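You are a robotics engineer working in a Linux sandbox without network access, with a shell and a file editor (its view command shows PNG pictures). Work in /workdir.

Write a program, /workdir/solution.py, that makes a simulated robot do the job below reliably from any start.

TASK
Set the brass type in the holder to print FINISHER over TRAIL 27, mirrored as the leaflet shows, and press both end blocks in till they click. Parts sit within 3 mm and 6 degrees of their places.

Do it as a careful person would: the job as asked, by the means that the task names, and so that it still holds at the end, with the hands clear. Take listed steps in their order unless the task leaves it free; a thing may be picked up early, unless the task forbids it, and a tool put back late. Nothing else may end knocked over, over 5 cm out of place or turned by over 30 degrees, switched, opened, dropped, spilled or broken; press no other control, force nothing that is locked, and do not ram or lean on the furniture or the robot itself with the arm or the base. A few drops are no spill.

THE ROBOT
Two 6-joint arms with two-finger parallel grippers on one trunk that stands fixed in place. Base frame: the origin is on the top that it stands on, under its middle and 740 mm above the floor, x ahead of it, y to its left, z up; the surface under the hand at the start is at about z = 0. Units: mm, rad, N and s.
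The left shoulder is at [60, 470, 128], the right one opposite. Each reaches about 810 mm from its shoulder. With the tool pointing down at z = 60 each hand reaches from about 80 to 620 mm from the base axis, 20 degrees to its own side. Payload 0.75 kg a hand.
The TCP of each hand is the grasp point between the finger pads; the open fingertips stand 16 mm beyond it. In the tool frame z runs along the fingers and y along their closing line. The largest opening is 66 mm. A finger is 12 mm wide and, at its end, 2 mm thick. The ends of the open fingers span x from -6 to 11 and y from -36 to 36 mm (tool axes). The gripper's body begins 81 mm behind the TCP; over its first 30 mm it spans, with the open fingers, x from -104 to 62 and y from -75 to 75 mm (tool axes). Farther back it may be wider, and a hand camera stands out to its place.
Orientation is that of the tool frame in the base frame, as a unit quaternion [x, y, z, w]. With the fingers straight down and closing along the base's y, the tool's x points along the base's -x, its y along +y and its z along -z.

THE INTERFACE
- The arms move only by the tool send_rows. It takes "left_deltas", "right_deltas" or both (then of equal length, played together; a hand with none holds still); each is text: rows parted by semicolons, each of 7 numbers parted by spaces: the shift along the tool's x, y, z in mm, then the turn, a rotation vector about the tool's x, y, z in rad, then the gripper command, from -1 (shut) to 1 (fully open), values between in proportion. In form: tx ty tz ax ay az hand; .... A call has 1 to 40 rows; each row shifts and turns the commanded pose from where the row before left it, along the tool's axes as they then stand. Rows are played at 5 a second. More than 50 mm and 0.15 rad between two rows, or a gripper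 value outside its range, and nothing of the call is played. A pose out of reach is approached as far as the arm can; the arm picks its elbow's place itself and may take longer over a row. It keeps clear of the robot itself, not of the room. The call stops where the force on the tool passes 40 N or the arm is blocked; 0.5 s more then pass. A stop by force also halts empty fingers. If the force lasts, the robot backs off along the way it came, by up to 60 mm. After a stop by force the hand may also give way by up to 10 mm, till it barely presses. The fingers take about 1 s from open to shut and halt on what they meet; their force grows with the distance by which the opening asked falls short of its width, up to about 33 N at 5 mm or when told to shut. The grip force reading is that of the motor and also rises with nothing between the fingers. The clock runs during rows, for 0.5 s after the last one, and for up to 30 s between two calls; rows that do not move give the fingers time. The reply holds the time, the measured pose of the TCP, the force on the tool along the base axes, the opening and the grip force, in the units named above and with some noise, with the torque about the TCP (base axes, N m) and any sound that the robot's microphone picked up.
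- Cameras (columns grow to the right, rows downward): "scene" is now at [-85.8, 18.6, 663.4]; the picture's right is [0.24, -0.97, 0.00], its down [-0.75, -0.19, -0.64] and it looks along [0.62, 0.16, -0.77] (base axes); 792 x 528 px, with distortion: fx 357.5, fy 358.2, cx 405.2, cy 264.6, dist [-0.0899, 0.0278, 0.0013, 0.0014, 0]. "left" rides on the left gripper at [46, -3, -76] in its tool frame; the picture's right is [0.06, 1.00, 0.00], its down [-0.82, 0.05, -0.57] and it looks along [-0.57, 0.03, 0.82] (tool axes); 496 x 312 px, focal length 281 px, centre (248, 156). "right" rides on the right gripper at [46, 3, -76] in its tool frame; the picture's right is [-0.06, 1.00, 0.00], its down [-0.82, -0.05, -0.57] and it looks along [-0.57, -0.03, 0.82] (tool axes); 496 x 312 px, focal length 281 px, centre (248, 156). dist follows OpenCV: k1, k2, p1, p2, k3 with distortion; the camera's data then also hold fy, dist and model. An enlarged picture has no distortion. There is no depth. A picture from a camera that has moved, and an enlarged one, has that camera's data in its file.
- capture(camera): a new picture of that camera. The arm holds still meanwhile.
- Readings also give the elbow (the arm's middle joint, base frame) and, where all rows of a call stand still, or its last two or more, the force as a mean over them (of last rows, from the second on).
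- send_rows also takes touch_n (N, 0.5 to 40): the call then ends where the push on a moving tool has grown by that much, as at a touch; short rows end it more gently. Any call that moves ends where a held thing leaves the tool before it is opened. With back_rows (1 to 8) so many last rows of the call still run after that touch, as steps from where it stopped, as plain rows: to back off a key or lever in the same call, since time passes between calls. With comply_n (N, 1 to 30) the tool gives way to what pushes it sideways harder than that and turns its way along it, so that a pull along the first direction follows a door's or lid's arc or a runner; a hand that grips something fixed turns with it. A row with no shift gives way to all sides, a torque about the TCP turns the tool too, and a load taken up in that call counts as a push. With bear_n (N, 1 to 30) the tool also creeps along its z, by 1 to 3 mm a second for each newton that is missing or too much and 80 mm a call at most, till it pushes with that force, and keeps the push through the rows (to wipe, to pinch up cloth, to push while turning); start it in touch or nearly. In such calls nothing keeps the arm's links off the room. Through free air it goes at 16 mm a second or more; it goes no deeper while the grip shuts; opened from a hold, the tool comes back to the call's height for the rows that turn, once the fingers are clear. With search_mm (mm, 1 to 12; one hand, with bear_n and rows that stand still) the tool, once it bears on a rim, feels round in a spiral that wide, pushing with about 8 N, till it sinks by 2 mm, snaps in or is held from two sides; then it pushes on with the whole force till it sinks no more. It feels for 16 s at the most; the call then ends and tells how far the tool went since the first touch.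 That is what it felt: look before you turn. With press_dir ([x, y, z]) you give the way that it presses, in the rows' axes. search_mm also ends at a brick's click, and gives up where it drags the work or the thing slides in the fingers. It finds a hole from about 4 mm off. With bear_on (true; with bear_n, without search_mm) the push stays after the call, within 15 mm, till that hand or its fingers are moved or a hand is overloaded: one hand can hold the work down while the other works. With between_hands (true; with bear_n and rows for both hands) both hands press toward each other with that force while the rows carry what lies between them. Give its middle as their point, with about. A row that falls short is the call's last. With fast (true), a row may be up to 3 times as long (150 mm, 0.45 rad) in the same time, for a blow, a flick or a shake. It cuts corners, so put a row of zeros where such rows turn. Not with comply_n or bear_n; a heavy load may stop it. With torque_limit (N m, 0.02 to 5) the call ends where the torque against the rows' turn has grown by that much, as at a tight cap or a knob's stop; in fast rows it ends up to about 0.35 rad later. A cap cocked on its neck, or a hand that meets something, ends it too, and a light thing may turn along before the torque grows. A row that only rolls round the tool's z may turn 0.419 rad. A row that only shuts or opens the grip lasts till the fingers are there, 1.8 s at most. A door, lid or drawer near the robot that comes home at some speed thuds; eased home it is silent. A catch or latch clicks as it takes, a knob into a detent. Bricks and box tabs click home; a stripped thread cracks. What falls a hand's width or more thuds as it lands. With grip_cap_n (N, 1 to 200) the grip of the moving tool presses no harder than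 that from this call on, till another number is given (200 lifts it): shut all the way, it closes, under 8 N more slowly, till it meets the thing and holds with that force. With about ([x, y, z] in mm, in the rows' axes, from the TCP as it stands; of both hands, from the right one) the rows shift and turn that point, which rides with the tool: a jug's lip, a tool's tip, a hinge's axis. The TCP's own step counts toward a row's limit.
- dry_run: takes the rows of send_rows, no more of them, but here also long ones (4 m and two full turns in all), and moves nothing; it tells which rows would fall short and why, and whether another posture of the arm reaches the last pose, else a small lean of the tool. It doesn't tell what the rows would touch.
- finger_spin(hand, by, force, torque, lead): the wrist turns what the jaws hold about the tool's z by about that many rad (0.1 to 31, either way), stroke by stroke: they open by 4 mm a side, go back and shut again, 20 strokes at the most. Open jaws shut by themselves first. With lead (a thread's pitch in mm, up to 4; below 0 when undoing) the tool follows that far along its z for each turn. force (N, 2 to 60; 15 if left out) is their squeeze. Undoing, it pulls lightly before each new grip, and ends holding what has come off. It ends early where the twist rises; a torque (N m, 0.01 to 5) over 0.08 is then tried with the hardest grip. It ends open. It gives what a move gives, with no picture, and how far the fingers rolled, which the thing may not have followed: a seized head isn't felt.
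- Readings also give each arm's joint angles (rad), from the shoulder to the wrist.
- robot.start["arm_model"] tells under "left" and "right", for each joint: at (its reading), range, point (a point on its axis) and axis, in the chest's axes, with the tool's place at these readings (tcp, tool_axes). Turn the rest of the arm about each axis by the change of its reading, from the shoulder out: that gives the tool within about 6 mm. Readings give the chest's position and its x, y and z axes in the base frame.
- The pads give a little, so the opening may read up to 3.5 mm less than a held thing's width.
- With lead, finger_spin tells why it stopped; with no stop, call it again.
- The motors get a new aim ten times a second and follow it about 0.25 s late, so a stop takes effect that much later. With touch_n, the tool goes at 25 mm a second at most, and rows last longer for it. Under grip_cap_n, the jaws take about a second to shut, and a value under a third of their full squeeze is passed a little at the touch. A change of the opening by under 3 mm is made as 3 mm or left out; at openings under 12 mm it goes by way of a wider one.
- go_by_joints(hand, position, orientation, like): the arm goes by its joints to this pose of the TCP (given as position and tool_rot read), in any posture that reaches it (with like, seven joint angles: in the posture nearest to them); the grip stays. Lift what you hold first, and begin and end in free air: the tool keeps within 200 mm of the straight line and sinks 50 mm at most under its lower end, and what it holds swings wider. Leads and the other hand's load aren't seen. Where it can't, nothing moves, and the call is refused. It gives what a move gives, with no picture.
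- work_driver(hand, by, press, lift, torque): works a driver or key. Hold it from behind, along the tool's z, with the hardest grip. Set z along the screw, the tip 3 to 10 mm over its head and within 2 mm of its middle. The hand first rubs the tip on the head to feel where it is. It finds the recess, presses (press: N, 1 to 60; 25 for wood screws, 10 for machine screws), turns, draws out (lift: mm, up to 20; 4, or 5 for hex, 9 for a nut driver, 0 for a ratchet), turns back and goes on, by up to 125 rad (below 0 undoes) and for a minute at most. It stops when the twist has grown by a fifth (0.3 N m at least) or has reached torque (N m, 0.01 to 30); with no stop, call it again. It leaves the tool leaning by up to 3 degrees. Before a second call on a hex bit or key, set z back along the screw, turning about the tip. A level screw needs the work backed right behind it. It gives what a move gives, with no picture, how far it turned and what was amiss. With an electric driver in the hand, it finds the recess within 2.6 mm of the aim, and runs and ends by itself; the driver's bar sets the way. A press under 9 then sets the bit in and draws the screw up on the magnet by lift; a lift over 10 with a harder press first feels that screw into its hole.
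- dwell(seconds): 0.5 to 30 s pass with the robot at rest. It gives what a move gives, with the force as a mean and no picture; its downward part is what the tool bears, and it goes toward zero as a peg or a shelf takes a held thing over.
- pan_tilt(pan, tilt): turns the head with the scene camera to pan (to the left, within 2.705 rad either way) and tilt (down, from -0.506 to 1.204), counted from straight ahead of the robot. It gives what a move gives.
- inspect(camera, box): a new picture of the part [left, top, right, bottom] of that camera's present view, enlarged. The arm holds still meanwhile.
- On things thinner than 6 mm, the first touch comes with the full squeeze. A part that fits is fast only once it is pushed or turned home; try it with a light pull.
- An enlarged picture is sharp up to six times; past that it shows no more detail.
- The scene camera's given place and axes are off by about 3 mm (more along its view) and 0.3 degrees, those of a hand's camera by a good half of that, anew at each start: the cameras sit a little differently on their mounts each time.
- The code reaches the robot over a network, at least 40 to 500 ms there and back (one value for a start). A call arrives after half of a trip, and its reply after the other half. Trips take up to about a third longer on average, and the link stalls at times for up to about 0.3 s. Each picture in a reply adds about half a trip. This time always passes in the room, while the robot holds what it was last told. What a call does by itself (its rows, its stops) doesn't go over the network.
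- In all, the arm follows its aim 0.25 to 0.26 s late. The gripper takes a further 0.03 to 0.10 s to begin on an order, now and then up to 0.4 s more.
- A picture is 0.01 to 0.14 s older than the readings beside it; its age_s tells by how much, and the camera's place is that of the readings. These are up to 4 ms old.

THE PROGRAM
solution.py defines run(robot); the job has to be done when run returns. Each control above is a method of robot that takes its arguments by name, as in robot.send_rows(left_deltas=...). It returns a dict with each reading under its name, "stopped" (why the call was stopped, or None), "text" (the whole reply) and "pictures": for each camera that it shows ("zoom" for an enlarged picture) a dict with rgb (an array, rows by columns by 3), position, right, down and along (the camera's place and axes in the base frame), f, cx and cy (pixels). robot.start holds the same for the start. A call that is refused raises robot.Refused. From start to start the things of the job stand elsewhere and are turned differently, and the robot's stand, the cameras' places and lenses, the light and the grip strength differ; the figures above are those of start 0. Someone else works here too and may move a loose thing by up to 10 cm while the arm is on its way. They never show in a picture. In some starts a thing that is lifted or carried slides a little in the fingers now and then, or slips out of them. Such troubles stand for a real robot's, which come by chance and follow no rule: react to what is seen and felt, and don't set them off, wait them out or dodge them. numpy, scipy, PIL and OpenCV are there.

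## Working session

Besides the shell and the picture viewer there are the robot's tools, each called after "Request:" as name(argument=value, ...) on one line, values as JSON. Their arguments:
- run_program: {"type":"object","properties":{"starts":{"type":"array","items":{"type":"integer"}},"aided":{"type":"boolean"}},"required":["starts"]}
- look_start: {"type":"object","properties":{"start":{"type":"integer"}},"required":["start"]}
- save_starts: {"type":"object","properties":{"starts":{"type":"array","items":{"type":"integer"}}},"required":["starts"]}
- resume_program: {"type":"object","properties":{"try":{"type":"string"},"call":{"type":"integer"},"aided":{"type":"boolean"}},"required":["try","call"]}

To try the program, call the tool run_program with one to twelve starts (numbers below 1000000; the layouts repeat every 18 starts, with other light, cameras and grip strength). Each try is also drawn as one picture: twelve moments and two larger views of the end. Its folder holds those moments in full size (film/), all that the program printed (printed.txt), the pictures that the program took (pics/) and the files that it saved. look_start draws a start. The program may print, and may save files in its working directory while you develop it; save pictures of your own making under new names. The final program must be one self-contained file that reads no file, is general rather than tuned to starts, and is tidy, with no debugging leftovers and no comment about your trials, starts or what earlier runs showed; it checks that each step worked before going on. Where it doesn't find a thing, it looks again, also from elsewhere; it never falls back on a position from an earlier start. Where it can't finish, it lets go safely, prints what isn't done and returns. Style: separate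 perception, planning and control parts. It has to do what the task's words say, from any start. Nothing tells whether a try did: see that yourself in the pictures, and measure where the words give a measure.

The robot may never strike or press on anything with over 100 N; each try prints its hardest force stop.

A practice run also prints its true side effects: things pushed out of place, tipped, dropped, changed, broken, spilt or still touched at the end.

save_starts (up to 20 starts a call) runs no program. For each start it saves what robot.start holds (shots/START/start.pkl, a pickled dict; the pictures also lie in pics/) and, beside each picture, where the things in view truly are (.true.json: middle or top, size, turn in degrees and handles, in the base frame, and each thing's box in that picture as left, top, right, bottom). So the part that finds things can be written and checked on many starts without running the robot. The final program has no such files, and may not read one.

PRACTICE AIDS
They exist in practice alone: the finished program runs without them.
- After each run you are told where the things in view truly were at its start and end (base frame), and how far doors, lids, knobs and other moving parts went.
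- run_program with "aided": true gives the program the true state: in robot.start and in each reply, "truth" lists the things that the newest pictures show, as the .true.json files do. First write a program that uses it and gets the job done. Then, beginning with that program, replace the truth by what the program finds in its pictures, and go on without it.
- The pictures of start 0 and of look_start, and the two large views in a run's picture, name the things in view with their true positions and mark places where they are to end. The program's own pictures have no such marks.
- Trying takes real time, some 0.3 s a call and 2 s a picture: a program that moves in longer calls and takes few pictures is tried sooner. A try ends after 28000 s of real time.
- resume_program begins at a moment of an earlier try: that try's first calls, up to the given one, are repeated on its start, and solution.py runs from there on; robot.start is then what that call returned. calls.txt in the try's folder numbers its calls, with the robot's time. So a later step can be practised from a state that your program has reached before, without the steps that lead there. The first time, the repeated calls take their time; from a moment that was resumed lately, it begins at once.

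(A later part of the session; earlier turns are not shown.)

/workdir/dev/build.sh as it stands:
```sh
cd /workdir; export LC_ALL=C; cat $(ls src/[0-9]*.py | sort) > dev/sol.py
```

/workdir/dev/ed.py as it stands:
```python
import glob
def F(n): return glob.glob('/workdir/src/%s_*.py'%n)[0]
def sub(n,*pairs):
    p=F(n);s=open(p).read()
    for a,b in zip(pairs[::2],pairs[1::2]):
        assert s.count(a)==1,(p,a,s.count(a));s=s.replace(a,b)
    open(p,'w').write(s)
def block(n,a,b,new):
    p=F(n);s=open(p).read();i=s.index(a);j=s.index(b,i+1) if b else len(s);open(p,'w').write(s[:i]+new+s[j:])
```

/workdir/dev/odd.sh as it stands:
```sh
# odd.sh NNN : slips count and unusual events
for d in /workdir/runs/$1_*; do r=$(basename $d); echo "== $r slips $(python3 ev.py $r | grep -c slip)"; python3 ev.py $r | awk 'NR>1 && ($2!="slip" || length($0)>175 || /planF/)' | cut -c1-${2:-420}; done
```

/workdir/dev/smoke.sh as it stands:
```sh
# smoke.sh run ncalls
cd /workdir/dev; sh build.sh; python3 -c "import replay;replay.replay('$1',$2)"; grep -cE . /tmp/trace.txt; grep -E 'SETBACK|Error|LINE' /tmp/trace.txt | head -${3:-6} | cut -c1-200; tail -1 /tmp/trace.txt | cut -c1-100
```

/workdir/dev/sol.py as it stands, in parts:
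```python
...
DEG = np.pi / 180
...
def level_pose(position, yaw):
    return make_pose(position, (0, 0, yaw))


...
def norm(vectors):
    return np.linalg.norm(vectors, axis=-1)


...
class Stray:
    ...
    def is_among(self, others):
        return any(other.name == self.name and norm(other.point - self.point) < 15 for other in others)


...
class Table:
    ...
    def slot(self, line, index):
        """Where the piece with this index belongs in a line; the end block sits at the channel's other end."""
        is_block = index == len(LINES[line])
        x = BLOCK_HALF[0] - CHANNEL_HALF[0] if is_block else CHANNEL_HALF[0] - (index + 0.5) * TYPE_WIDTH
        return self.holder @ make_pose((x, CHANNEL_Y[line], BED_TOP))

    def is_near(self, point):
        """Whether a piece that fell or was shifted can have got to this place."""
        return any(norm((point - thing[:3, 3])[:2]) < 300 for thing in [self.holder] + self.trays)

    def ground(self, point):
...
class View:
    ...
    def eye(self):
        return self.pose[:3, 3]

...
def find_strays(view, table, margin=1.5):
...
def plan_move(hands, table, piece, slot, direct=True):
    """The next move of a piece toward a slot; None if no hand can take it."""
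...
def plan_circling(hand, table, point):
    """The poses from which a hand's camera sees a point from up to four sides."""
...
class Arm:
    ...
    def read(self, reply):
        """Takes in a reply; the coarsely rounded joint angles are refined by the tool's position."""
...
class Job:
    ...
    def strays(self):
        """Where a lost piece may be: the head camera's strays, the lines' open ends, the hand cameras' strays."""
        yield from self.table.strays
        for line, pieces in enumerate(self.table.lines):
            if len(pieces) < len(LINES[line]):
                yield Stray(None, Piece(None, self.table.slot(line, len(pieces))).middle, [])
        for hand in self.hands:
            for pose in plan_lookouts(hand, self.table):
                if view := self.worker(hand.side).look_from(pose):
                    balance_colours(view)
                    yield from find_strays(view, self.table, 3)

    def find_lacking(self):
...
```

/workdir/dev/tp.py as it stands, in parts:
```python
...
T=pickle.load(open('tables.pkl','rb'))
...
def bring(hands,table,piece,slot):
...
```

View /workdir/runs/030_start200/film.png

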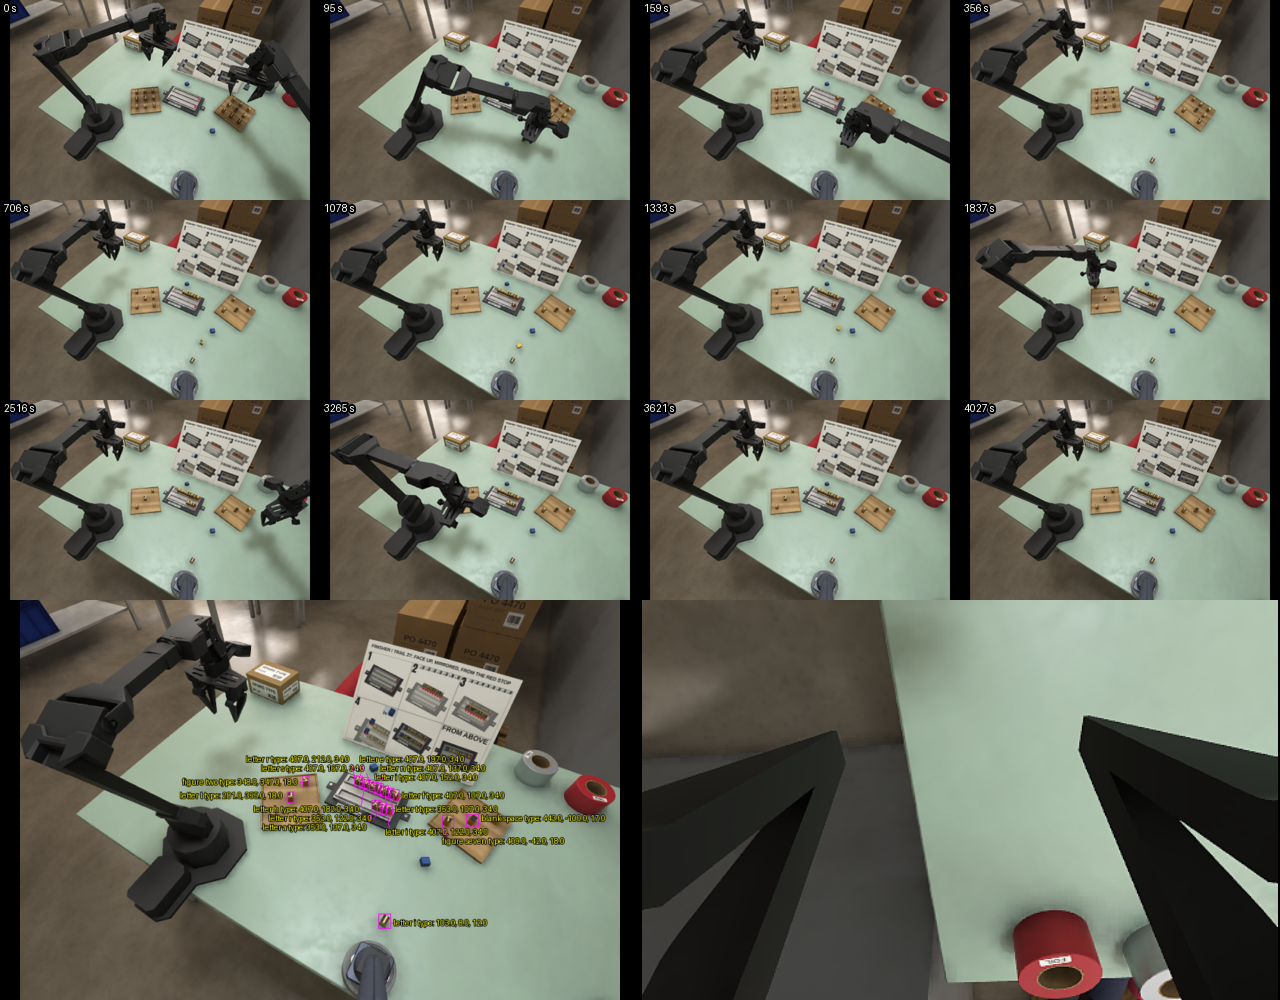

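```bash
cd /workdir/runs/030_start200; ls; ls pics | wc -l; ls pics | sed -n '1,4p;$p'; grep -n "left the tool" calls.txt | cut -c1-200; sed -n 1,3p calls.txt | cut -c1-200; cat ../../dev/solution_resume.py ../../dev/solution_dev.py ../../dev/pm.py
```

```text
calls.txt
film
film.png
pics
printed.txt
solution.py
1662
000_left.json
000_left.png
000_right.json
000_right.png
999_zoom.png
1 2.0 s go_by_joints
2 2.6 s inspect
3 5.7 s go_by_joints
import sys; sys.path.insert(0,'/workdir/dev')
import wrap,pickle,sol
RUN,N,DROP=open('/workdir/dev/resume.txt').read().split();wrap.S.drop=float(DROP)
class Mix:
    def __init__(s,robot):
        s.new=robot;s.Refused=robot.Refused
        s.start={**pickle.load(open(f'/workdir/runs/{RUN}/replies.pkl','rb')),**{k:v for k,v in robot.start.items() if k not in('pictures','arm_model')}}
    def __getattr__(s,k): return getattr(s.new,k)
def after(r,b,job,robot):
    L=[x for x in pickle.load(open(f'/workdir/runs/{RUN}/data.pkl','rb')) if x[0]=='look' and x[2]<=int(N)]
    job.table=L[0][8][1];job.note_spares()
    job.table=L[-1][8][1];job.filled=[len(l) for l in job.table.lines]
    for w in job.workers.values(): a=w.arm;a.commanded=a.chain.forward(a.angles)[0];a.set_opening(66.)
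wrap.patch(sol.Job,'__init__',after)
def run(robot): wrap.main(Mix(robot),quiet=True)
import sys; sys.path.insert(0,'/workdir/dev')
import wrap
def run(robot): wrap.main(robot,quiet=True)
"python3 pm.py cols width run:call,call ... [crop=l,t,r,b]"
import sys,u,cv2,numpy as np,os
cols,w=int(sys.argv[1]),int(sys.argv[2]);ims=[];crop=None
if os.path.exists('/tmp/a.png'): os.remove('/tmp/a.png')
for a in sys.argv[3:]:
    if a.startswith('crop='): crop=[int(x) for x in a[5:].split(',')];continue
    d,c=a.split(':');P=u.picfiles(d)
    for n in c.split(','):
        im=cv2.imread(P[int(n)])
        if crop: im=im[crop[1]:crop[3],crop[0]:crop[2]]
        im=cv2.resize(im,(w,ims[0].shape[0] if ims else w*im.shape[0]//im.shape[1]),interpolation=cv2.INTER_CUBIC);cv2.putText(im,d[4:]+':'+n,(3,14),0,.5,(0,255,255));ims.append(im)
while len(ims)%cols: ims.append(ims[0]*0)
cv2.imwrite('/tmp/a.png',np.vstack([np.hstack(ims[i:i+cols]) for i in range(0,len(ims),cols)]))
```

```bash
cd /workdir/dev; cat > tpole.py <<'E'
import pickle,sys,time,copy
from sol import *
import tp
print(sorted(tp.T))
n=[k for k in tp.T if k%18==int(sys.argv[1])][0];table,hands=tp.T[n]
p=[p for p in table.loose if p.name=='F'][0];slot=table.slot(0,0)
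m=plan_move(hands,table,p,slot);print(m.side,m.goal[:3,3])
for x in (110,90,75):
    o=[]
    for y in (-60,-20,8,50):
        p.pose=level_pose((x,y,0),-96*DEG);t=time.time()
        c=max(len(plan_circling(h,table,p.middle)) for h in hands)
        o.append('%d:%s c%d %.0fs'%(y,tp.bring(hands,table,p,slot),c,time.time()-t))
    print(x,*o,flush=True)
E
timeout 550 python3 tpole.py 2
```

```text
[0, 1, 2, 3, 4, 5, 6, 7, 8, 9, 10, 11, 12, 13, 14, 15, 16, 17]
right [ 2.20000000e+02 -1.11022302e-15  0.00000000e+00]
110 -60:l c3 1s -20:ll c2 1s 8:ll c2 1s 50:ll c3 1s
90 -60:ll c3 2s -20:ll c2 2s 8:ll c2 2s 50:ll c3 2s
75 -60:ll c3 2s -20:ll c2 2s 8:ll c2 2s 50:ll c3 2s
```

```bash
cd /workdir/dev; grep -h SURVEY ../runs/02[5-9]_start*/trace.txt | grep -oE "strays \[[^]]*\]" | grep -oE "\([^)]*\)" | tr -d "()'" | awk -F', ' '{printf "%s %d %d\n",$1,int($2/60)*60,int(($3+900)/100)*100-900}' | sort | uniq -c | awk '$3>=480 || $3<60 || $4>=500 || $4<-300' | head -30; grep -n "is_near" ../src/*.py
```

```text
      1 None 480 -200
      2 None 480 100
../src/1_base.py:231:    def is_near(self, point):
../src/8_job.py:299:            if stray.is_among(examined) or not self.table.is_near(stray.point):
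```

```bash
cd /workdir/dev; cat > /tmp/e.py <<'E'
from ed import *
sub(1,'''        """Whether a piece that fell or was shifted can have got to this place."""
        return any(norm((point - thing[:3, 3])[:2]) < 300 for thing in [self.holder] + self.trays)
''','''        """Whether a place lies where pieces are carried: about the robot's trunk, the holder or a tray."""
        return any(norm((point - thing[:3, 3])[:2]) < 300 for thing in [np.eye(4), self.holder] + self.trays)
''')
sub(8,'''                    yield from find_strays(view, self.table, 3)
''','''                    yield from (stray for stray in find_strays(view, self.table, 3) if self.table.is_near(stray.point))
''','''            if stray.is_among(examined) or not self.table.is_near(stray.point):
''','''            if stray.is_among(examined):
''')
E
python3 -c "exec(open('/tmp/e.py').read())"; sh build.sh; awk 'length>120' sol.py | wc -l; sh smoke.sh 027_start36 100; cp solution_dev.py ../solution.py
```

```text
0
Setback: the F has slipped out of the fingers.
114
  24    0.0 SETBACK the F has slipped out of the fingers
 100    0.0   glide l [159.2  18.4  68. ] miss [-0.  -0.3 -0.9  0.  -0.2  0.2] F10
```

Request:
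run_program(starts=[200,212,213,214,215,216,217])

```text
start 200: the program ran to its end; ended at 1193 s after 576 calls; force stops 0; side effects: none; picture: runs/031_start200/film.png
truly, at the start (base frame, mm): letter f type middle [456.0, -57.0, 18.0], turned -108.0 degrees; letter i type middle [255.0, 392.0, 18.0], turned -55.0 degrees; letter n type middle [240.0, 326.0, 18.0], turned -55.0 degrees; letter i type middle [395.0, -85.0, 18.0], turned -108.0 degrees; letter s type middle [491.0, -115.0, 18.0], turned -108.0 degrees; letter h type middle [322.0, 384.0, 18.0], turned -55.0 degrees; letter e type middle [429.0, -143.0, 18.0], turned -108.0 degrees; letter r type middle [307.0, 318.0, 18.0], turned -55.0 degrees; letter t type middle [266.0, 289.0, 18.0], turned -55.0 degrees; letter r type middle [504.0, -72.0, 18.0], turned -108.0 degrees; letter a type middle [296.0, 420.0, 18.0], turned -55.0 degrees; letter i type middle [382.0, -128.0, 18.0], turned -108.0 degrees; letter l type middle [281.0, 355.0, 18.0], turned -55.0 degrees; blank space type middle [443.0, -100.0, 17.0], turned -108.0 degrees; figure two type middle [348.0, 347.0, 18.0], turned -55.0 degrees; figure seven type middle [409.0, -42.0, 18.0], turned -108.0 degrees
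truly, at the end (base frame, mm): letter f type middle [407.0, 107.0, 34.0], turned -90.0 degrees; letter i type middle [353.0, 152.0, 34.0], turned -90.0 degrees; letter n type middle [407.0, 137.0, 34.0], turned -90.0 degrees; letter i type middle [407.0, 122.0, 34.0], turned -90.0 degrees; letter s type middle [407.0, 167.0, 34.0], turned -90.0 degrees; letter h type middle [407.0, 182.0, 34.0], turned -90.0 degrees; letter e type middle [407.0, 197.0, 34.0], turned -90.0 degrees; letter r type middle [407.0, 213.0, 34.0], turned -90.0 degrees; letter t type middle [353.0, 107.0, 34.0], turned -90.0 degrees; letter r type middle [353.0, 122.0, 34.0], turned -90.0 degrees; letter a type middle [353.0, 137.0, 34.0], turned -90.0 degrees; letter i type middle [407.0, 152.0, 34.0], turned -90.0 degrees; letter l type middle [353.0, 167.0, 34.0], turned -90.0 degrees; blank space type middle [353.0, 182.0, 33.0], turned -90.0 degrees; figure two type middle [353.0, 197.0, 34.0], turned -90.0 degrees; figure seven type middle [353.0, 213.0, 34.0], turned -90.0 degrees
Both lines are set and both end blocks h

start 212: the program ran to its end; ended at 1311 s after 719 calls; force stops 0; side effects: none; picture: runs/031_start212/film.png
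truly, at the start (base frame, mm): letter f type middle [455.0, -64.0, 18.0], turned -118.0 degrees; letter i type middle [305.0, 437.0, 18.0], turned -68.0 degrees; letter n type middle [275.0, 377.0, 18.0], turned -68.0 degrees; letter i type middle [390.0, -81.0, 18.0], turned -118.0 degrees; letter s type middle [478.0, -127.0, 18.0], turned -118.0 degrees; letter h type middle [368.0, 414.0, 18.0], turned -68.0 degrees; letter e type middle [413.0, -144.0, 18.0], turned -118.0 degrees; letter r type middle [338.0, 353.0, 18.0], turned -68.0 degrees; letter t type middle [292.0, 335.0, 18.0], turned -68.0 degrees; letter r type middle [499.0, -88.0, 18.0], turned -118.0 degrees; letter a type middle [351.0, 456.0, 18.0], turned -68.0 degrees; letter i type middle [369.0, -121.0, 18.0], turned -118.0 degrees; letter l type middle [321.0, 395.0, 18.0], turned -68.0 degrees; blank space type middle [434.0, -104.0, 17.0], turned -118.0 degrees; figure two type middle [385.0, 372.0, 18.0], turned -68.0 degrees; figure seven type middle [411.0, -41.0, 18.0], turned -118.0 degrees
truly, at the end (base frame, mm): letter f type middle [407.0, 107.0, 34.0], turned -90.0 degrees; letter i type middle [353.0, 152.0, 34.0], turned -90.0 degrees; letter n type middle [407.0, 137.0, 34.0], turned -90.0 degrees; letter i type middle [407.0, 122.0, 34.0], turned -90.0 degrees; letter s type middle [407.0, 167.0, 34.0], turned -90.0 degrees; letter h type middle [407.0, 182.0, 34.0], turned -90.0 degrees; letter e type middle [407.0, 197.0, 34.0], turned -90.0 degrees; letter r type middle [407.0, 212.0, 34.0], turned -90.0 degrees; letter t type middle [353.0, 107.0, 34.0], turned -90.0 degrees; letter r type middle [353.0, 122.0, 34.0], turned -90.0 degrees; letter a type middle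 [353.0, 137.0, 34.0], turned -90.0 degrees; letter i type middle [407.0, 152.0, 34.0], turned -90.0 degrees; letter l type middle [353.0, 167.0, 34.0], turned -90.0 degrees; blank space type middle [353.0, 182.0, 33.0], turned -90.0 degrees; figure two type middle [353.0, 197.0, 34.0], turned -90.0 degrees; figure seven type middle [353.0, 212.0, 34.0], turned -90.0 degrees
Both lines are set and both end blocks h

start 213: the program ran to its end; ended at 927 s after 556 calls; force stops 0; side effects: none; picture: runs/031_start213/film.png
truly, at the start (base frame, mm): letter f type middle [292.0, -57.0, 18.0], turned -57.0 degrees; letter i type middle [277.0, 468.0, 18.0], turned -75.0 degrees; letter n type middle [240.0, 412.0, 18.0], turned -75.0 degrees; letter i type middle [275.0, -122.0, 18.0], turned -57.0 degrees; letter s type middle [359.0, -68.0, 18.0], turned -57.0 degrees; letter h type middle [337.0, 438.0, 18.0], turned -75.0 degrees; letter e type middle [342.0, -133.0, 18.0], turned -57.0 degrees; letter r type middle [300.0, 382.0, 18.0], turned -75.0 degrees; letter t type middle [252.0, 368.0, 18.0], turned -75.0 degrees; letter r type middle [334.0, -30.0, 18.0], turned -57.0 degrees; letter a type middle [325.0, 481.0, 18.0], turned -75.0 degrees; letter i type middle [300.0, -160.0, 18.0], turned -57.0 degrees; letter l type middle [288.0, 425.0, 18.0], turned -75.0 degrees; blank space type middle [317.0, -95.0, 17.0], turned -57.0 degrees; figure two type middle [348.0, 395.0, 18.0], turned -75.0 degrees; figure seven type middle [251.0, -85.0, 18.0], turned -57.0 degrees
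truly, at the end (base frame, mm): letter f type middle [407.0, 107.0, 34.0], turned -90.0 degrees; letter i type middle [353.0, 152.0, 34.0], turned -90.0 degrees; letter n type middle [407.0, 137.0, 34.0], turned -90.0 degrees; letter i type middle [407.0, 122.0, 34.0], turned -90.0 degrees; letter s type middle [407.0, 167.0, 34.0], turned -90.0 degrees; letter h type middle [407.0, 182.0, 34.0], turned -90.0 degrees; letter e type middle [407.0, 197.0, 34.0], turned -90.0 degrees; letter r type middle [407.0, 212.0, 34.0], turned -90.0 degrees; letter t type middle [353.0, 107.0, 34.0], turned -90.0 degrees; letter r type middle [353.0, 122.0, 34.0], turned -90.0 degrees; letter a type middle [353.0, 137.0, 34.0], turned -90.0 degrees; letter i type middle [407.0, 152.0, 34.0], turned -90.0 degrees; letter l type middle [353.0, 167.0, 34.0], turned -90.0 degrees; blank space type middle [353.0, 182.0, 33.0], turned -90.0 degrees; figure two type middle [353.0, 197.0, 34.0], turned -90.0 degrees; figure seven type middle [353.0, 212.0, 34.0], turned -90.0 degrees
Both lines are set and both end blocks h

start 214: the program ran to its end; ended at 1040 s after 574 calls; force stops 0; side effects: none; picture: runs/031_start214/film.png
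truly, at the start (base frame, mm): letter f type middle [141.0, -179.0, 18.0], turned -110.0 degrees; letter i type middle [210.0, 292.0, 18.0], turned -85.0 degrees; letter n type middle [164.0, 243.0, 18.0], turned -85.0 degrees; letter i type middle [78.0, -204.0, 18.0], turned -110.0 degrees; letter s type middle [172.0, -238.0, 18.0], turned -110.0 degrees; letter h type middle [263.0, 251.0, 18.0], turned -85.0 degrees; letter e type middle [110.0, -263.0, 18.0], turned -110.0 degrees; letter r type middle [217.0, 202.0, 18.0], turned -85.0 degrees; letter t type middle [167.0, 198.0, 18.0], turned -85.0 degrees; letter r type middle [188.0, -196.0, 18.0], turned -110.0 degrees; letter a type middle [259.0, 296.0, 18.0], turned -85.0 degrees; letter i type middle [63.0, -246.0, 18.0], turned -110.0 degrees; letter l type middle [213.0, 247.0, 18.0], turned -85.0 degrees; blank space type middle [125.0, -221.0, 17.0], turned -110.0 degrees; figure two type middle [267.0, 206.0, 18.0], turned -85.0 degrees; figure seven type middle [94.0, -162.0, 18.0], turned -110.0 degrees
truly, at the end (base frame, mm): letter f type middle [257.0, -43.0, 34.0], turned -90.0 degrees; letter i type middle [257.0, 2.0, 34.0], turned -90.0 degrees; letter n type middle [257.0, -13.0, 34.0], turned -90.0 degrees; letter i type middle [257.0, -28.0, 34.0], turned -90.0 degrees; letter s type middle [257.0, 17.0, 34.0], turned -90.0 degrees; letter h type middle [257.0, 32.0, 34.0], turned -90.0 degrees; letter e type middle [257.0, 47.0, 34.0], turned -90.0 degrees; letter r type middle [257.0, 63.0, 34.0], turned -89.0 degrees; letter t type middle [203.0, -43.0, 34.0], turned -90.0 degrees; letter r type middle [203.0, -28.0, 34.0], turned -90.0 degrees; letter a type middle [203.0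, -13.0, 34.0], turned -90.0 degrees; letter i type middle [203.0, 2.0, 34.0], turned -90.0 degrees; letter l type middle [203.0, 17.0, 34.0], turned -90.0 degrees; blank space type middle [203.0, 32.0, 33.0], turned -90.0 degrees; figure two type middle [203.0, 47.0, 34.0], turned -90.0 degrees; figure seven type middle [203.0, 62.0, 34.0], turned -90.0 degrees
Both lines are set and both end blocks h

start 215: the program ran to its end; ended at 966 s after 606 calls; force stops 0; side effects: none; picture: runs/031_start215/film.png
truly, at the start (base frame, mm): letter f type middle [385.0, -37.0, 18.0], turned -76.0 degrees; letter i type middle [380.0, 379.0, 18.0], turned -69.0 degrees; letter n type middle [350.0, 319.0, 18.0], turned -69.0 degrees; letter i type middle [348.0, -93.0, 18.0], turned -76.0 degrees; letter s type middle [444.0, -68.0, 18.0], turned -76.0 degrees; letter h type middle [443.0, 355.0, 18.0], turned -69.0 degrees; letter e type middle [407.0, -124.0, 18.0], turned -76.0 degrees; letter r type middle [413.0, 295.0, 18.0], turned -69.0 degrees; letter t type middle [366.0, 277.0, 18.0], turned -69.0 degrees; letter r type middle [433.0, -25.0, 18.0], turned -76.0 degrees; letter a type middle [427.0, 397.0, 18.0], turned -69.0 degrees; letter i type middle [359.0, -137.0, 18.0], turned -76.0 degrees; letter l type middle [397.0, 337.0, 18.0], turned -69.0 degrees; blank space type middle [396.0, -81.0, 17.0], turned -76.0 degrees; figure two type middle [459.0, 313.0, 18.0], turned -69.0 degrees; figure seven type middle [336.0, -50.0, 18.0], turned -76.0 degrees
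truly, at the end (base frame, mm): letter f type middle [357.0, 57.0, 34.0], turned -90.0 degrees; letter i type middle [303.0, 102.0, 34.0], turned -90.0 degrees; letter n type middle [357.0, 87.0, 34.0], turned -90.0 degrees; letter i type middle [357.0, 72.0, 34.0], turned -90.0 degrees; letter s type middle [357.0, 117.0, 34.0], turned -90.0 degrees; letter h type middle [357.0, 132.0, 34.0], turned -90.0 degrees; letter e type middle [357.0, 147.0, 34.0], turned -90.0 degrees; letter r type middle [357.0, 162.0, 34.0], turned -90.0 degrees; letter t type middle [303.0, 57.0, 34.0], turned -90.0 degrees; letter r type middle [303.0, 72.0, 34.0], turned -90.0 degrees; letter a type middle [303.0, 87.0, 34.0], turned -90.0 degrees; letter i type middle [357.0, 102.0, 34.0], turned -90.0 degrees; letter l type middle [303.0, 117.0, 34.0], turned -90.0 degrees; blank space type middle [303.0, 132.0, 33.0], turned -90.0 degrees; figure two type middle [303.0, 147.0, 34.0], turned -90.0 degrees; figure seven type middle [303.0, 162.0, 34.0], turned -90.0 degrees
Both lines are set and both end blocks h

start 216: the program ran to its end; ended at 969 s after 527 calls; force stops 0; side effects: none; picture: runs/031_start216/film.png
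truly, at the start (base frame, mm): letter f type middle [255.0, -38.0, 18.0], turned -72.0 degrees; letter i type middle [406.0, 462.0, 18.0], turned -92.0 degrees; letter n type middle [354.0, 419.0, 18.0], turned -92.0 degrees; letter i type middle [221.0, -96.0, 18.0], turned -72.0 degrees; letter s type middle [316.0, -65.0, 18.0], turned -72.0 degrees; letter h type middle [454.0, 415.0, 18.0], turned -92.0 degrees; letter e type middle [283.0, -123.0, 18.0], turned -72.0 degrees; letter r type middle [402.0, 372.0, 18.0], turned -92.0 degrees; letter t type middle [353.0, 374.0, 18.0], turned -92.0 degrees; letter r type middle [302.0, -22.0, 18.0], turned -72.0 degrees; letter a type middle [456.0, 460.0, 18.0], turned -92.0 degrees; letter i type middle [235.0, -139.0, 18.0], turned -72.0 degrees; letter l type middle [404.0, 417.0, 18.0], turned -92.0 degrees; blank space type middle [269.0, -80.0, 17.0], turned -72.0 degrees; figure two type middle [452.0, 370.0, 18.0], turned -92.0 degrees; figure seven type middle [207.0, -53.0, 18.0], turned -72.0 degrees
truly, at the end (base frame, mm): letter f type middle [357.0, 107.0, 34.0], turned -90.0 degrees; letter i type middle [357.0, 152.0, 34.0], turned -90.0 degrees; letter n type middle [357.0, 137.0, 34.0], turned -90.0 degrees; letter i type middle [357.0, 122.0, 34.0], turned -90.0 degrees; letter s type middle [357.0, 167.0, 34.0], turned -90.0 degrees; letter h type middle [357.0, 182.0, 34.0], turned -90.0 degrees; letter e type middle [357.0, 197.0, 34.0], turned -90.0 degrees; letter r type middle [357.0, 212.0, 34.0], turned -90.0 degrees; letter t type middle [303.0, 107.0, 34.0], turned -90.0 degrees; letter r type middle [303.0, 122.0, 34.0], turned -90.0 degrees; letter a type middle [303.0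, 137.0, 34.0], turned -90.0 degrees; letter i type middle [303.0, 152.0, 34.0], turned -90.0 degrees; letter l type middle [303.0, 167.0, 34.0], turned -90.0 degrees; blank space type middle [303.0, 182.0, 33.0], turned -90.0 degrees; figure two type middle [303.0, 197.0, 34.0], turned -90.0 degrees; figure seven type middle [303.0, 212.0, 34.0], turned -90.0 degrees
Both lines are set and both end blocks h

start 217: the program ran to its end; ended at 1242 s after 814 calls; force stops 0; side effects: none; picture: runs/031_start217/film.png
truly, at the start (base frame, mm): letter f type middle [397.0, -57.0, 18.0], turned -81.0 degrees; letter i type middle [357.0, 396.0, 18.0], turned -75.0 degrees; letter n type middle [321.0, 339.0, 18.0], turned -75.0 degrees; letter i type middle [355.0, -110.0, 18.0], turned -81.0 degrees; letter s type middle [453.0, -94.0, 18.0], turned -81.0 degrees; letter h type middle [417.0, 366.0, 18.0], turned -75.0 degrees; letter e type middle [411.0, -146.0, 18.0], turned -81.0 degrees; letter r type middle [381.0, 309.0, 18.0], turned -75.0 degrees; letter t type middle [333.0, 296.0, 18.0], turned -75.0 degrees; letter r type middle [446.0, -49.0, 18.0], turned -81.0 degrees; letter a type middle [405.0, 409.0, 18.0], turned -75.0 degrees; letter i type middle [362.0, -154.0, 18.0], turned -81.0 degrees; letter l type middle [369.0, 352.0, 18.0], turned -75.0 degrees; blank space type middle [404.0, -102.0, 17.0], turned -81.0 degrees; figure two type middle [429.0, 322.0, 18.0], turned -75.0 degrees; figure seven type middle [347.0, -65.0, 18.0], turned -81.0 degrees
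truly, at the end (base frame, mm): letter f type middle [357.0, 57.0, 34.0], turned -90.0 degrees; letter i type middle [303.0, 102.0, 34.0], turned -90.0 degrees; letter n type middle [357.0, 87.0, 34.0], turned -90.0 degrees; letter i type middle [357.0, 72.0, 34.0], turned -90.0 degrees; letter s type middle [357.0, 117.0, 34.0], turned -90.0 degrees; letter h type middle [357.0, 132.0, 34.0], turned -90.0 degrees; letter e type middle [357.0, 147.0, 34.0], turned -91.0 degrees; letter r type middle [357.0, 163.0, 34.0], turned -90.0 degrees; letter t type middle [303.0, 57.0, 34.0], turned -90.0 degrees; letter r type middle [303.0, 72.0, 34.0], turned -90.0 degrees; letter a type middle [303.0, 87.0, 34.0], turned -90.0 degrees; letter i type middle [357.0, 102.0, 34.0], turned -90.0 degrees; letter l type middle [303.0, 117.0, 34.0], turned -90.0 degrees; blank space type middle [303.0, 132.0, 33.0], turned -90.0 degrees; figure two type middle [303.0, 147.0, 34.0], turned -90.0 degrees; figure seven type middle [303.0, 162.0, 34.0], turned -90.0 degrees
Both lines are set and both end blocks h
```

```bash
cd /workdir/dev; sh odd.sh 031 | cut -c1-220 | head -40; for s in 200 212 217; do python3 ev.py 031_start$s | cut -c1-300; done; for d in ../runs/031_*; do grep -c snap $d/trace.txt; done | tr '\n' ' '
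```

```text
== 031_start200 slips 0
== 031_start212 slips 2
== 031_start213 slips 0
== 031_start214 slips 0
== 031_start215 slips 0
548 an end block is not where it was: 572:v5 1.11 #@240,56,10 u0,0,1 l#>set p0/0;
== 031_start216 slips 0
== 031_start217 slips 4
rF>220,-0,0 p10/10;
rF>220,-0,0 p10/10; 
250 slip E: 275:v5 0.98 ?@150,20,11 u0,0,-1 planT1.5s l?>240,110,14 p40/-30; 
283 slip ?: 309:v5 0.97 ?@151,25,11 u0,0,-1 l?>280,110,14 p39/-30; 347:v5 1.11 ?@279,121,8 u1,0,0 l?>280,144,3 p38/-30; 383:st E@279,142,10 lE>set p-0/0;
rF>220,-0,0 p0/-0; 
113 slip N: 138:st N@319,342,16 lN>set p-0/0; 
215 slip S: 239:st S@451,-91,16 239:v5 0.25 251:st R@386,-49,16 rS>200,-0,0 p0/-0; 
327 slip H: 350:st H@411,363,16 lH>set p-0/0; 
629 slip 7: 653:v5 0.98 ?@288,-26,10 u0,-1,0 l?>196,120,3 p41/-30; 708:st 7@199,121,10 l7>set p-0/0;
2 2 2 2 2 2 2 
```

```bash
cd /workdir/dev; grep -E "TAKE|PUT_DOWN|jump" ../runs/031_start200/trace.txt | head -14 | cut -c1-110; grep go_by_joints ../runs/030_start200/calls.txt | head -8 | tr '\n' ';'; sed -n 60,100p ../runs/030_start200/calls.txt | awk '{printf "%s:%s ",$1,substr($4,1,2)}'
```

```text
   1    2.0   jump l [-2.3 -0.9  5.   0.2  1.3 -0.1]
   3    5.6   jump r [-1.6  0.5  5.2  0.   1.4  0.1]
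  14   25.6 TAKE right 'F' [458.2 -55.3  16.5] up [ 0. -0.  1.] -> [220.  -0.   0.] up [0. 0. 1.] pitch 10/10 
  24   48.5 PUT_DOWN right 
  34   73.3   jump r [-0.4 -0.3  0.9  0.   0.3  0. ]
  38   80.4 TAKE left 'F' [219.2  -0.9  10.5] up [ 0. -0.  1.] -> [409.2 109.4  20. ] up [0. 0. 1.] pitch -0/0
  59  126.3   jump l [ 0.9  0.7  0.8 -0.1  0.1  0.2]
  59  126.3 TAKE right 'I' [397.4 -83.6  16.5] up [-0. -0.  1.] -> [200.  -0.   0.] up [0. 0. 1.] pitch 0/-0 3
  68  144.7 PUT_DOWN right 
  78  169.4   jump r [ 0.2 -0.7 -0.7  0.  -0.1  0.2]
  78  169.4 TAKE left 'I' [199.2  -1.4  10.5] up [-0. -0.  1.] -> [409.1 124.4  20. ] up [0. 0. 1.] pitch 0/0 
  99  210.2 TAKE left 'N' [240.  327.4  16.5] up [-0. -0.  1.] -> [409.  139.4  20. ] up [0. 0. 1.] pitch 0/0 
 120  255.1   jump l [ 1.1 -0.7 -0.4 -0.   0.2 -0.1]
 120  255.1 TAKE right 'I' [ 384.1 -126.8   16.5] up [ 0. -0.  1.] -> [200.  -0.   0.] up [0. 0. 1.] pitch -0/
1 2.0 s go_by_joints;3 5.7 s go_by_joints;38 81.2 s go_by_joints;64 135.7 s go_by_joints;82 177.5 s go_by_joints;86 195.4 s go_by_joints;135 321.2 s go_by_joints;169 405.1 s go_by_joints;60:se 61:se 62:in 63:se 64:go 65:se 66:in 67:se 68:in 69:se 70:se 71:se 72:in 73:se 74:in 75:se 76:in 77:se 78:se 79:se 80:in 81:se 82:go 83:se 84:in 85:se 86:go 87:in 88:in 89:in 90:in 91:in 92:in 93:se 94:in 95:in 96:se 97:in 98:in 99:se 100:in 
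```

```bash
cd /workdir/dev; echo "031_start200 78 0" > resume.txt; cp solution_resume.py ../solution.py
```

```text
(no output)
```

Request:
resume_program(try="030_start200", call=86)

```text
start 200: the program ran to its end; ended at 1765 s after 733 calls; force stops 0; side effects: none; picture: runs/032_start200/film.png
truly, at the start (base frame, mm): letter f type middle [456.0, -57.0, 18.0], turned -108.0 degrees; letter i type middle [255.0, 392.0, 18.0], turned -55.0 degrees; letter n type middle [240.0, 326.0, 18.0], turned -55.0 degrees; letter i type middle [395.0, -85.0, 18.0], turned -108.0 degrees; letter s type middle [491.0, -115.0, 18.0], turned -108.0 degrees; letter h type middle [322.0, 384.0, 18.0], turned -55.0 degrees; letter e type middle [429.0, -143.0, 18.0], turned -108.0 degrees; letter r type middle [307.0, 318.0, 18.0], turned -55.0 degrees; letter t type middle [266.0, 289.0, 18.0], turned -55.0 degrees; letter r type middle [504.0, -72.0, 18.0], turned -108.0 degrees; letter a type middle [296.0, 420.0, 18.0], turned -55.0 degrees; letter i type middle [382.0, -128.0, 18.0], turned -108.0 degrees; letter l type middle [281.0, 355.0, 18.0], turned -55.0 degrees; blank space type middle [443.0, -100.0, 17.0], turned -108.0 degrees; figure two type middle [348.0, 347.0, 18.0], turned -55.0 degrees; figure seven type middle [409.0, -42.0, 18.0], turned -108.0 degrees
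truly, at the end (base frame, mm): letter f type middle [407.0, 107.0, 34.0], turned -90.0 degrees; letter i type middle [407.0, 152.0, 34.0], turned -90.0 degrees; letter n type middle [407.0, 137.0, 34.0], turned -90.0 degrees; letter i type middle [353.0, 152.0, 34.0], turned -90.0 degrees; letter s type middle [407.0, 167.0, 34.0], turned -90.0 degrees; letter h type middle [407.0, 182.0, 34.0], turned -90.0 degrees; letter e type middle [407.0, 197.0, 34.0], turned -90.0 degrees; letter r type middle [407.0, 213.0, 34.0], turned -90.0 degrees; letter t type middle [353.0, 107.0, 34.0], turned -90.0 degrees; letter r type middle [353.0, 122.0, 34.0], turned -90.0 degrees; letter a type middle [353.0, 137.0, 34.0], turned -90.0 degrees; letter i type middle [407.0, 122.0, 34.0], turned -90.0 degrees; letter l type middle [353.0, 167.0, 34.0], turned -90.0 degrees; blank space type middle [353.0, 182.0, 33.0], turned -90.0 degrees; figure two type middle [353.0, 197.0, 34.0], turned -90.0 degrees; figure seven type middle [353.0, 212.0, 34.0], turned -90.0 degrees
Both lines are set and both end blocks h
```

```bash
cd /workdir/dev; cp sol.py sol_033.py; cp sol.py ../solution.py; python3 -c "import ast;ast.parse(open('/workdir/solution.py').read())"; wc -l ../solution.py
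```

```text
2173 ../solution.py
```

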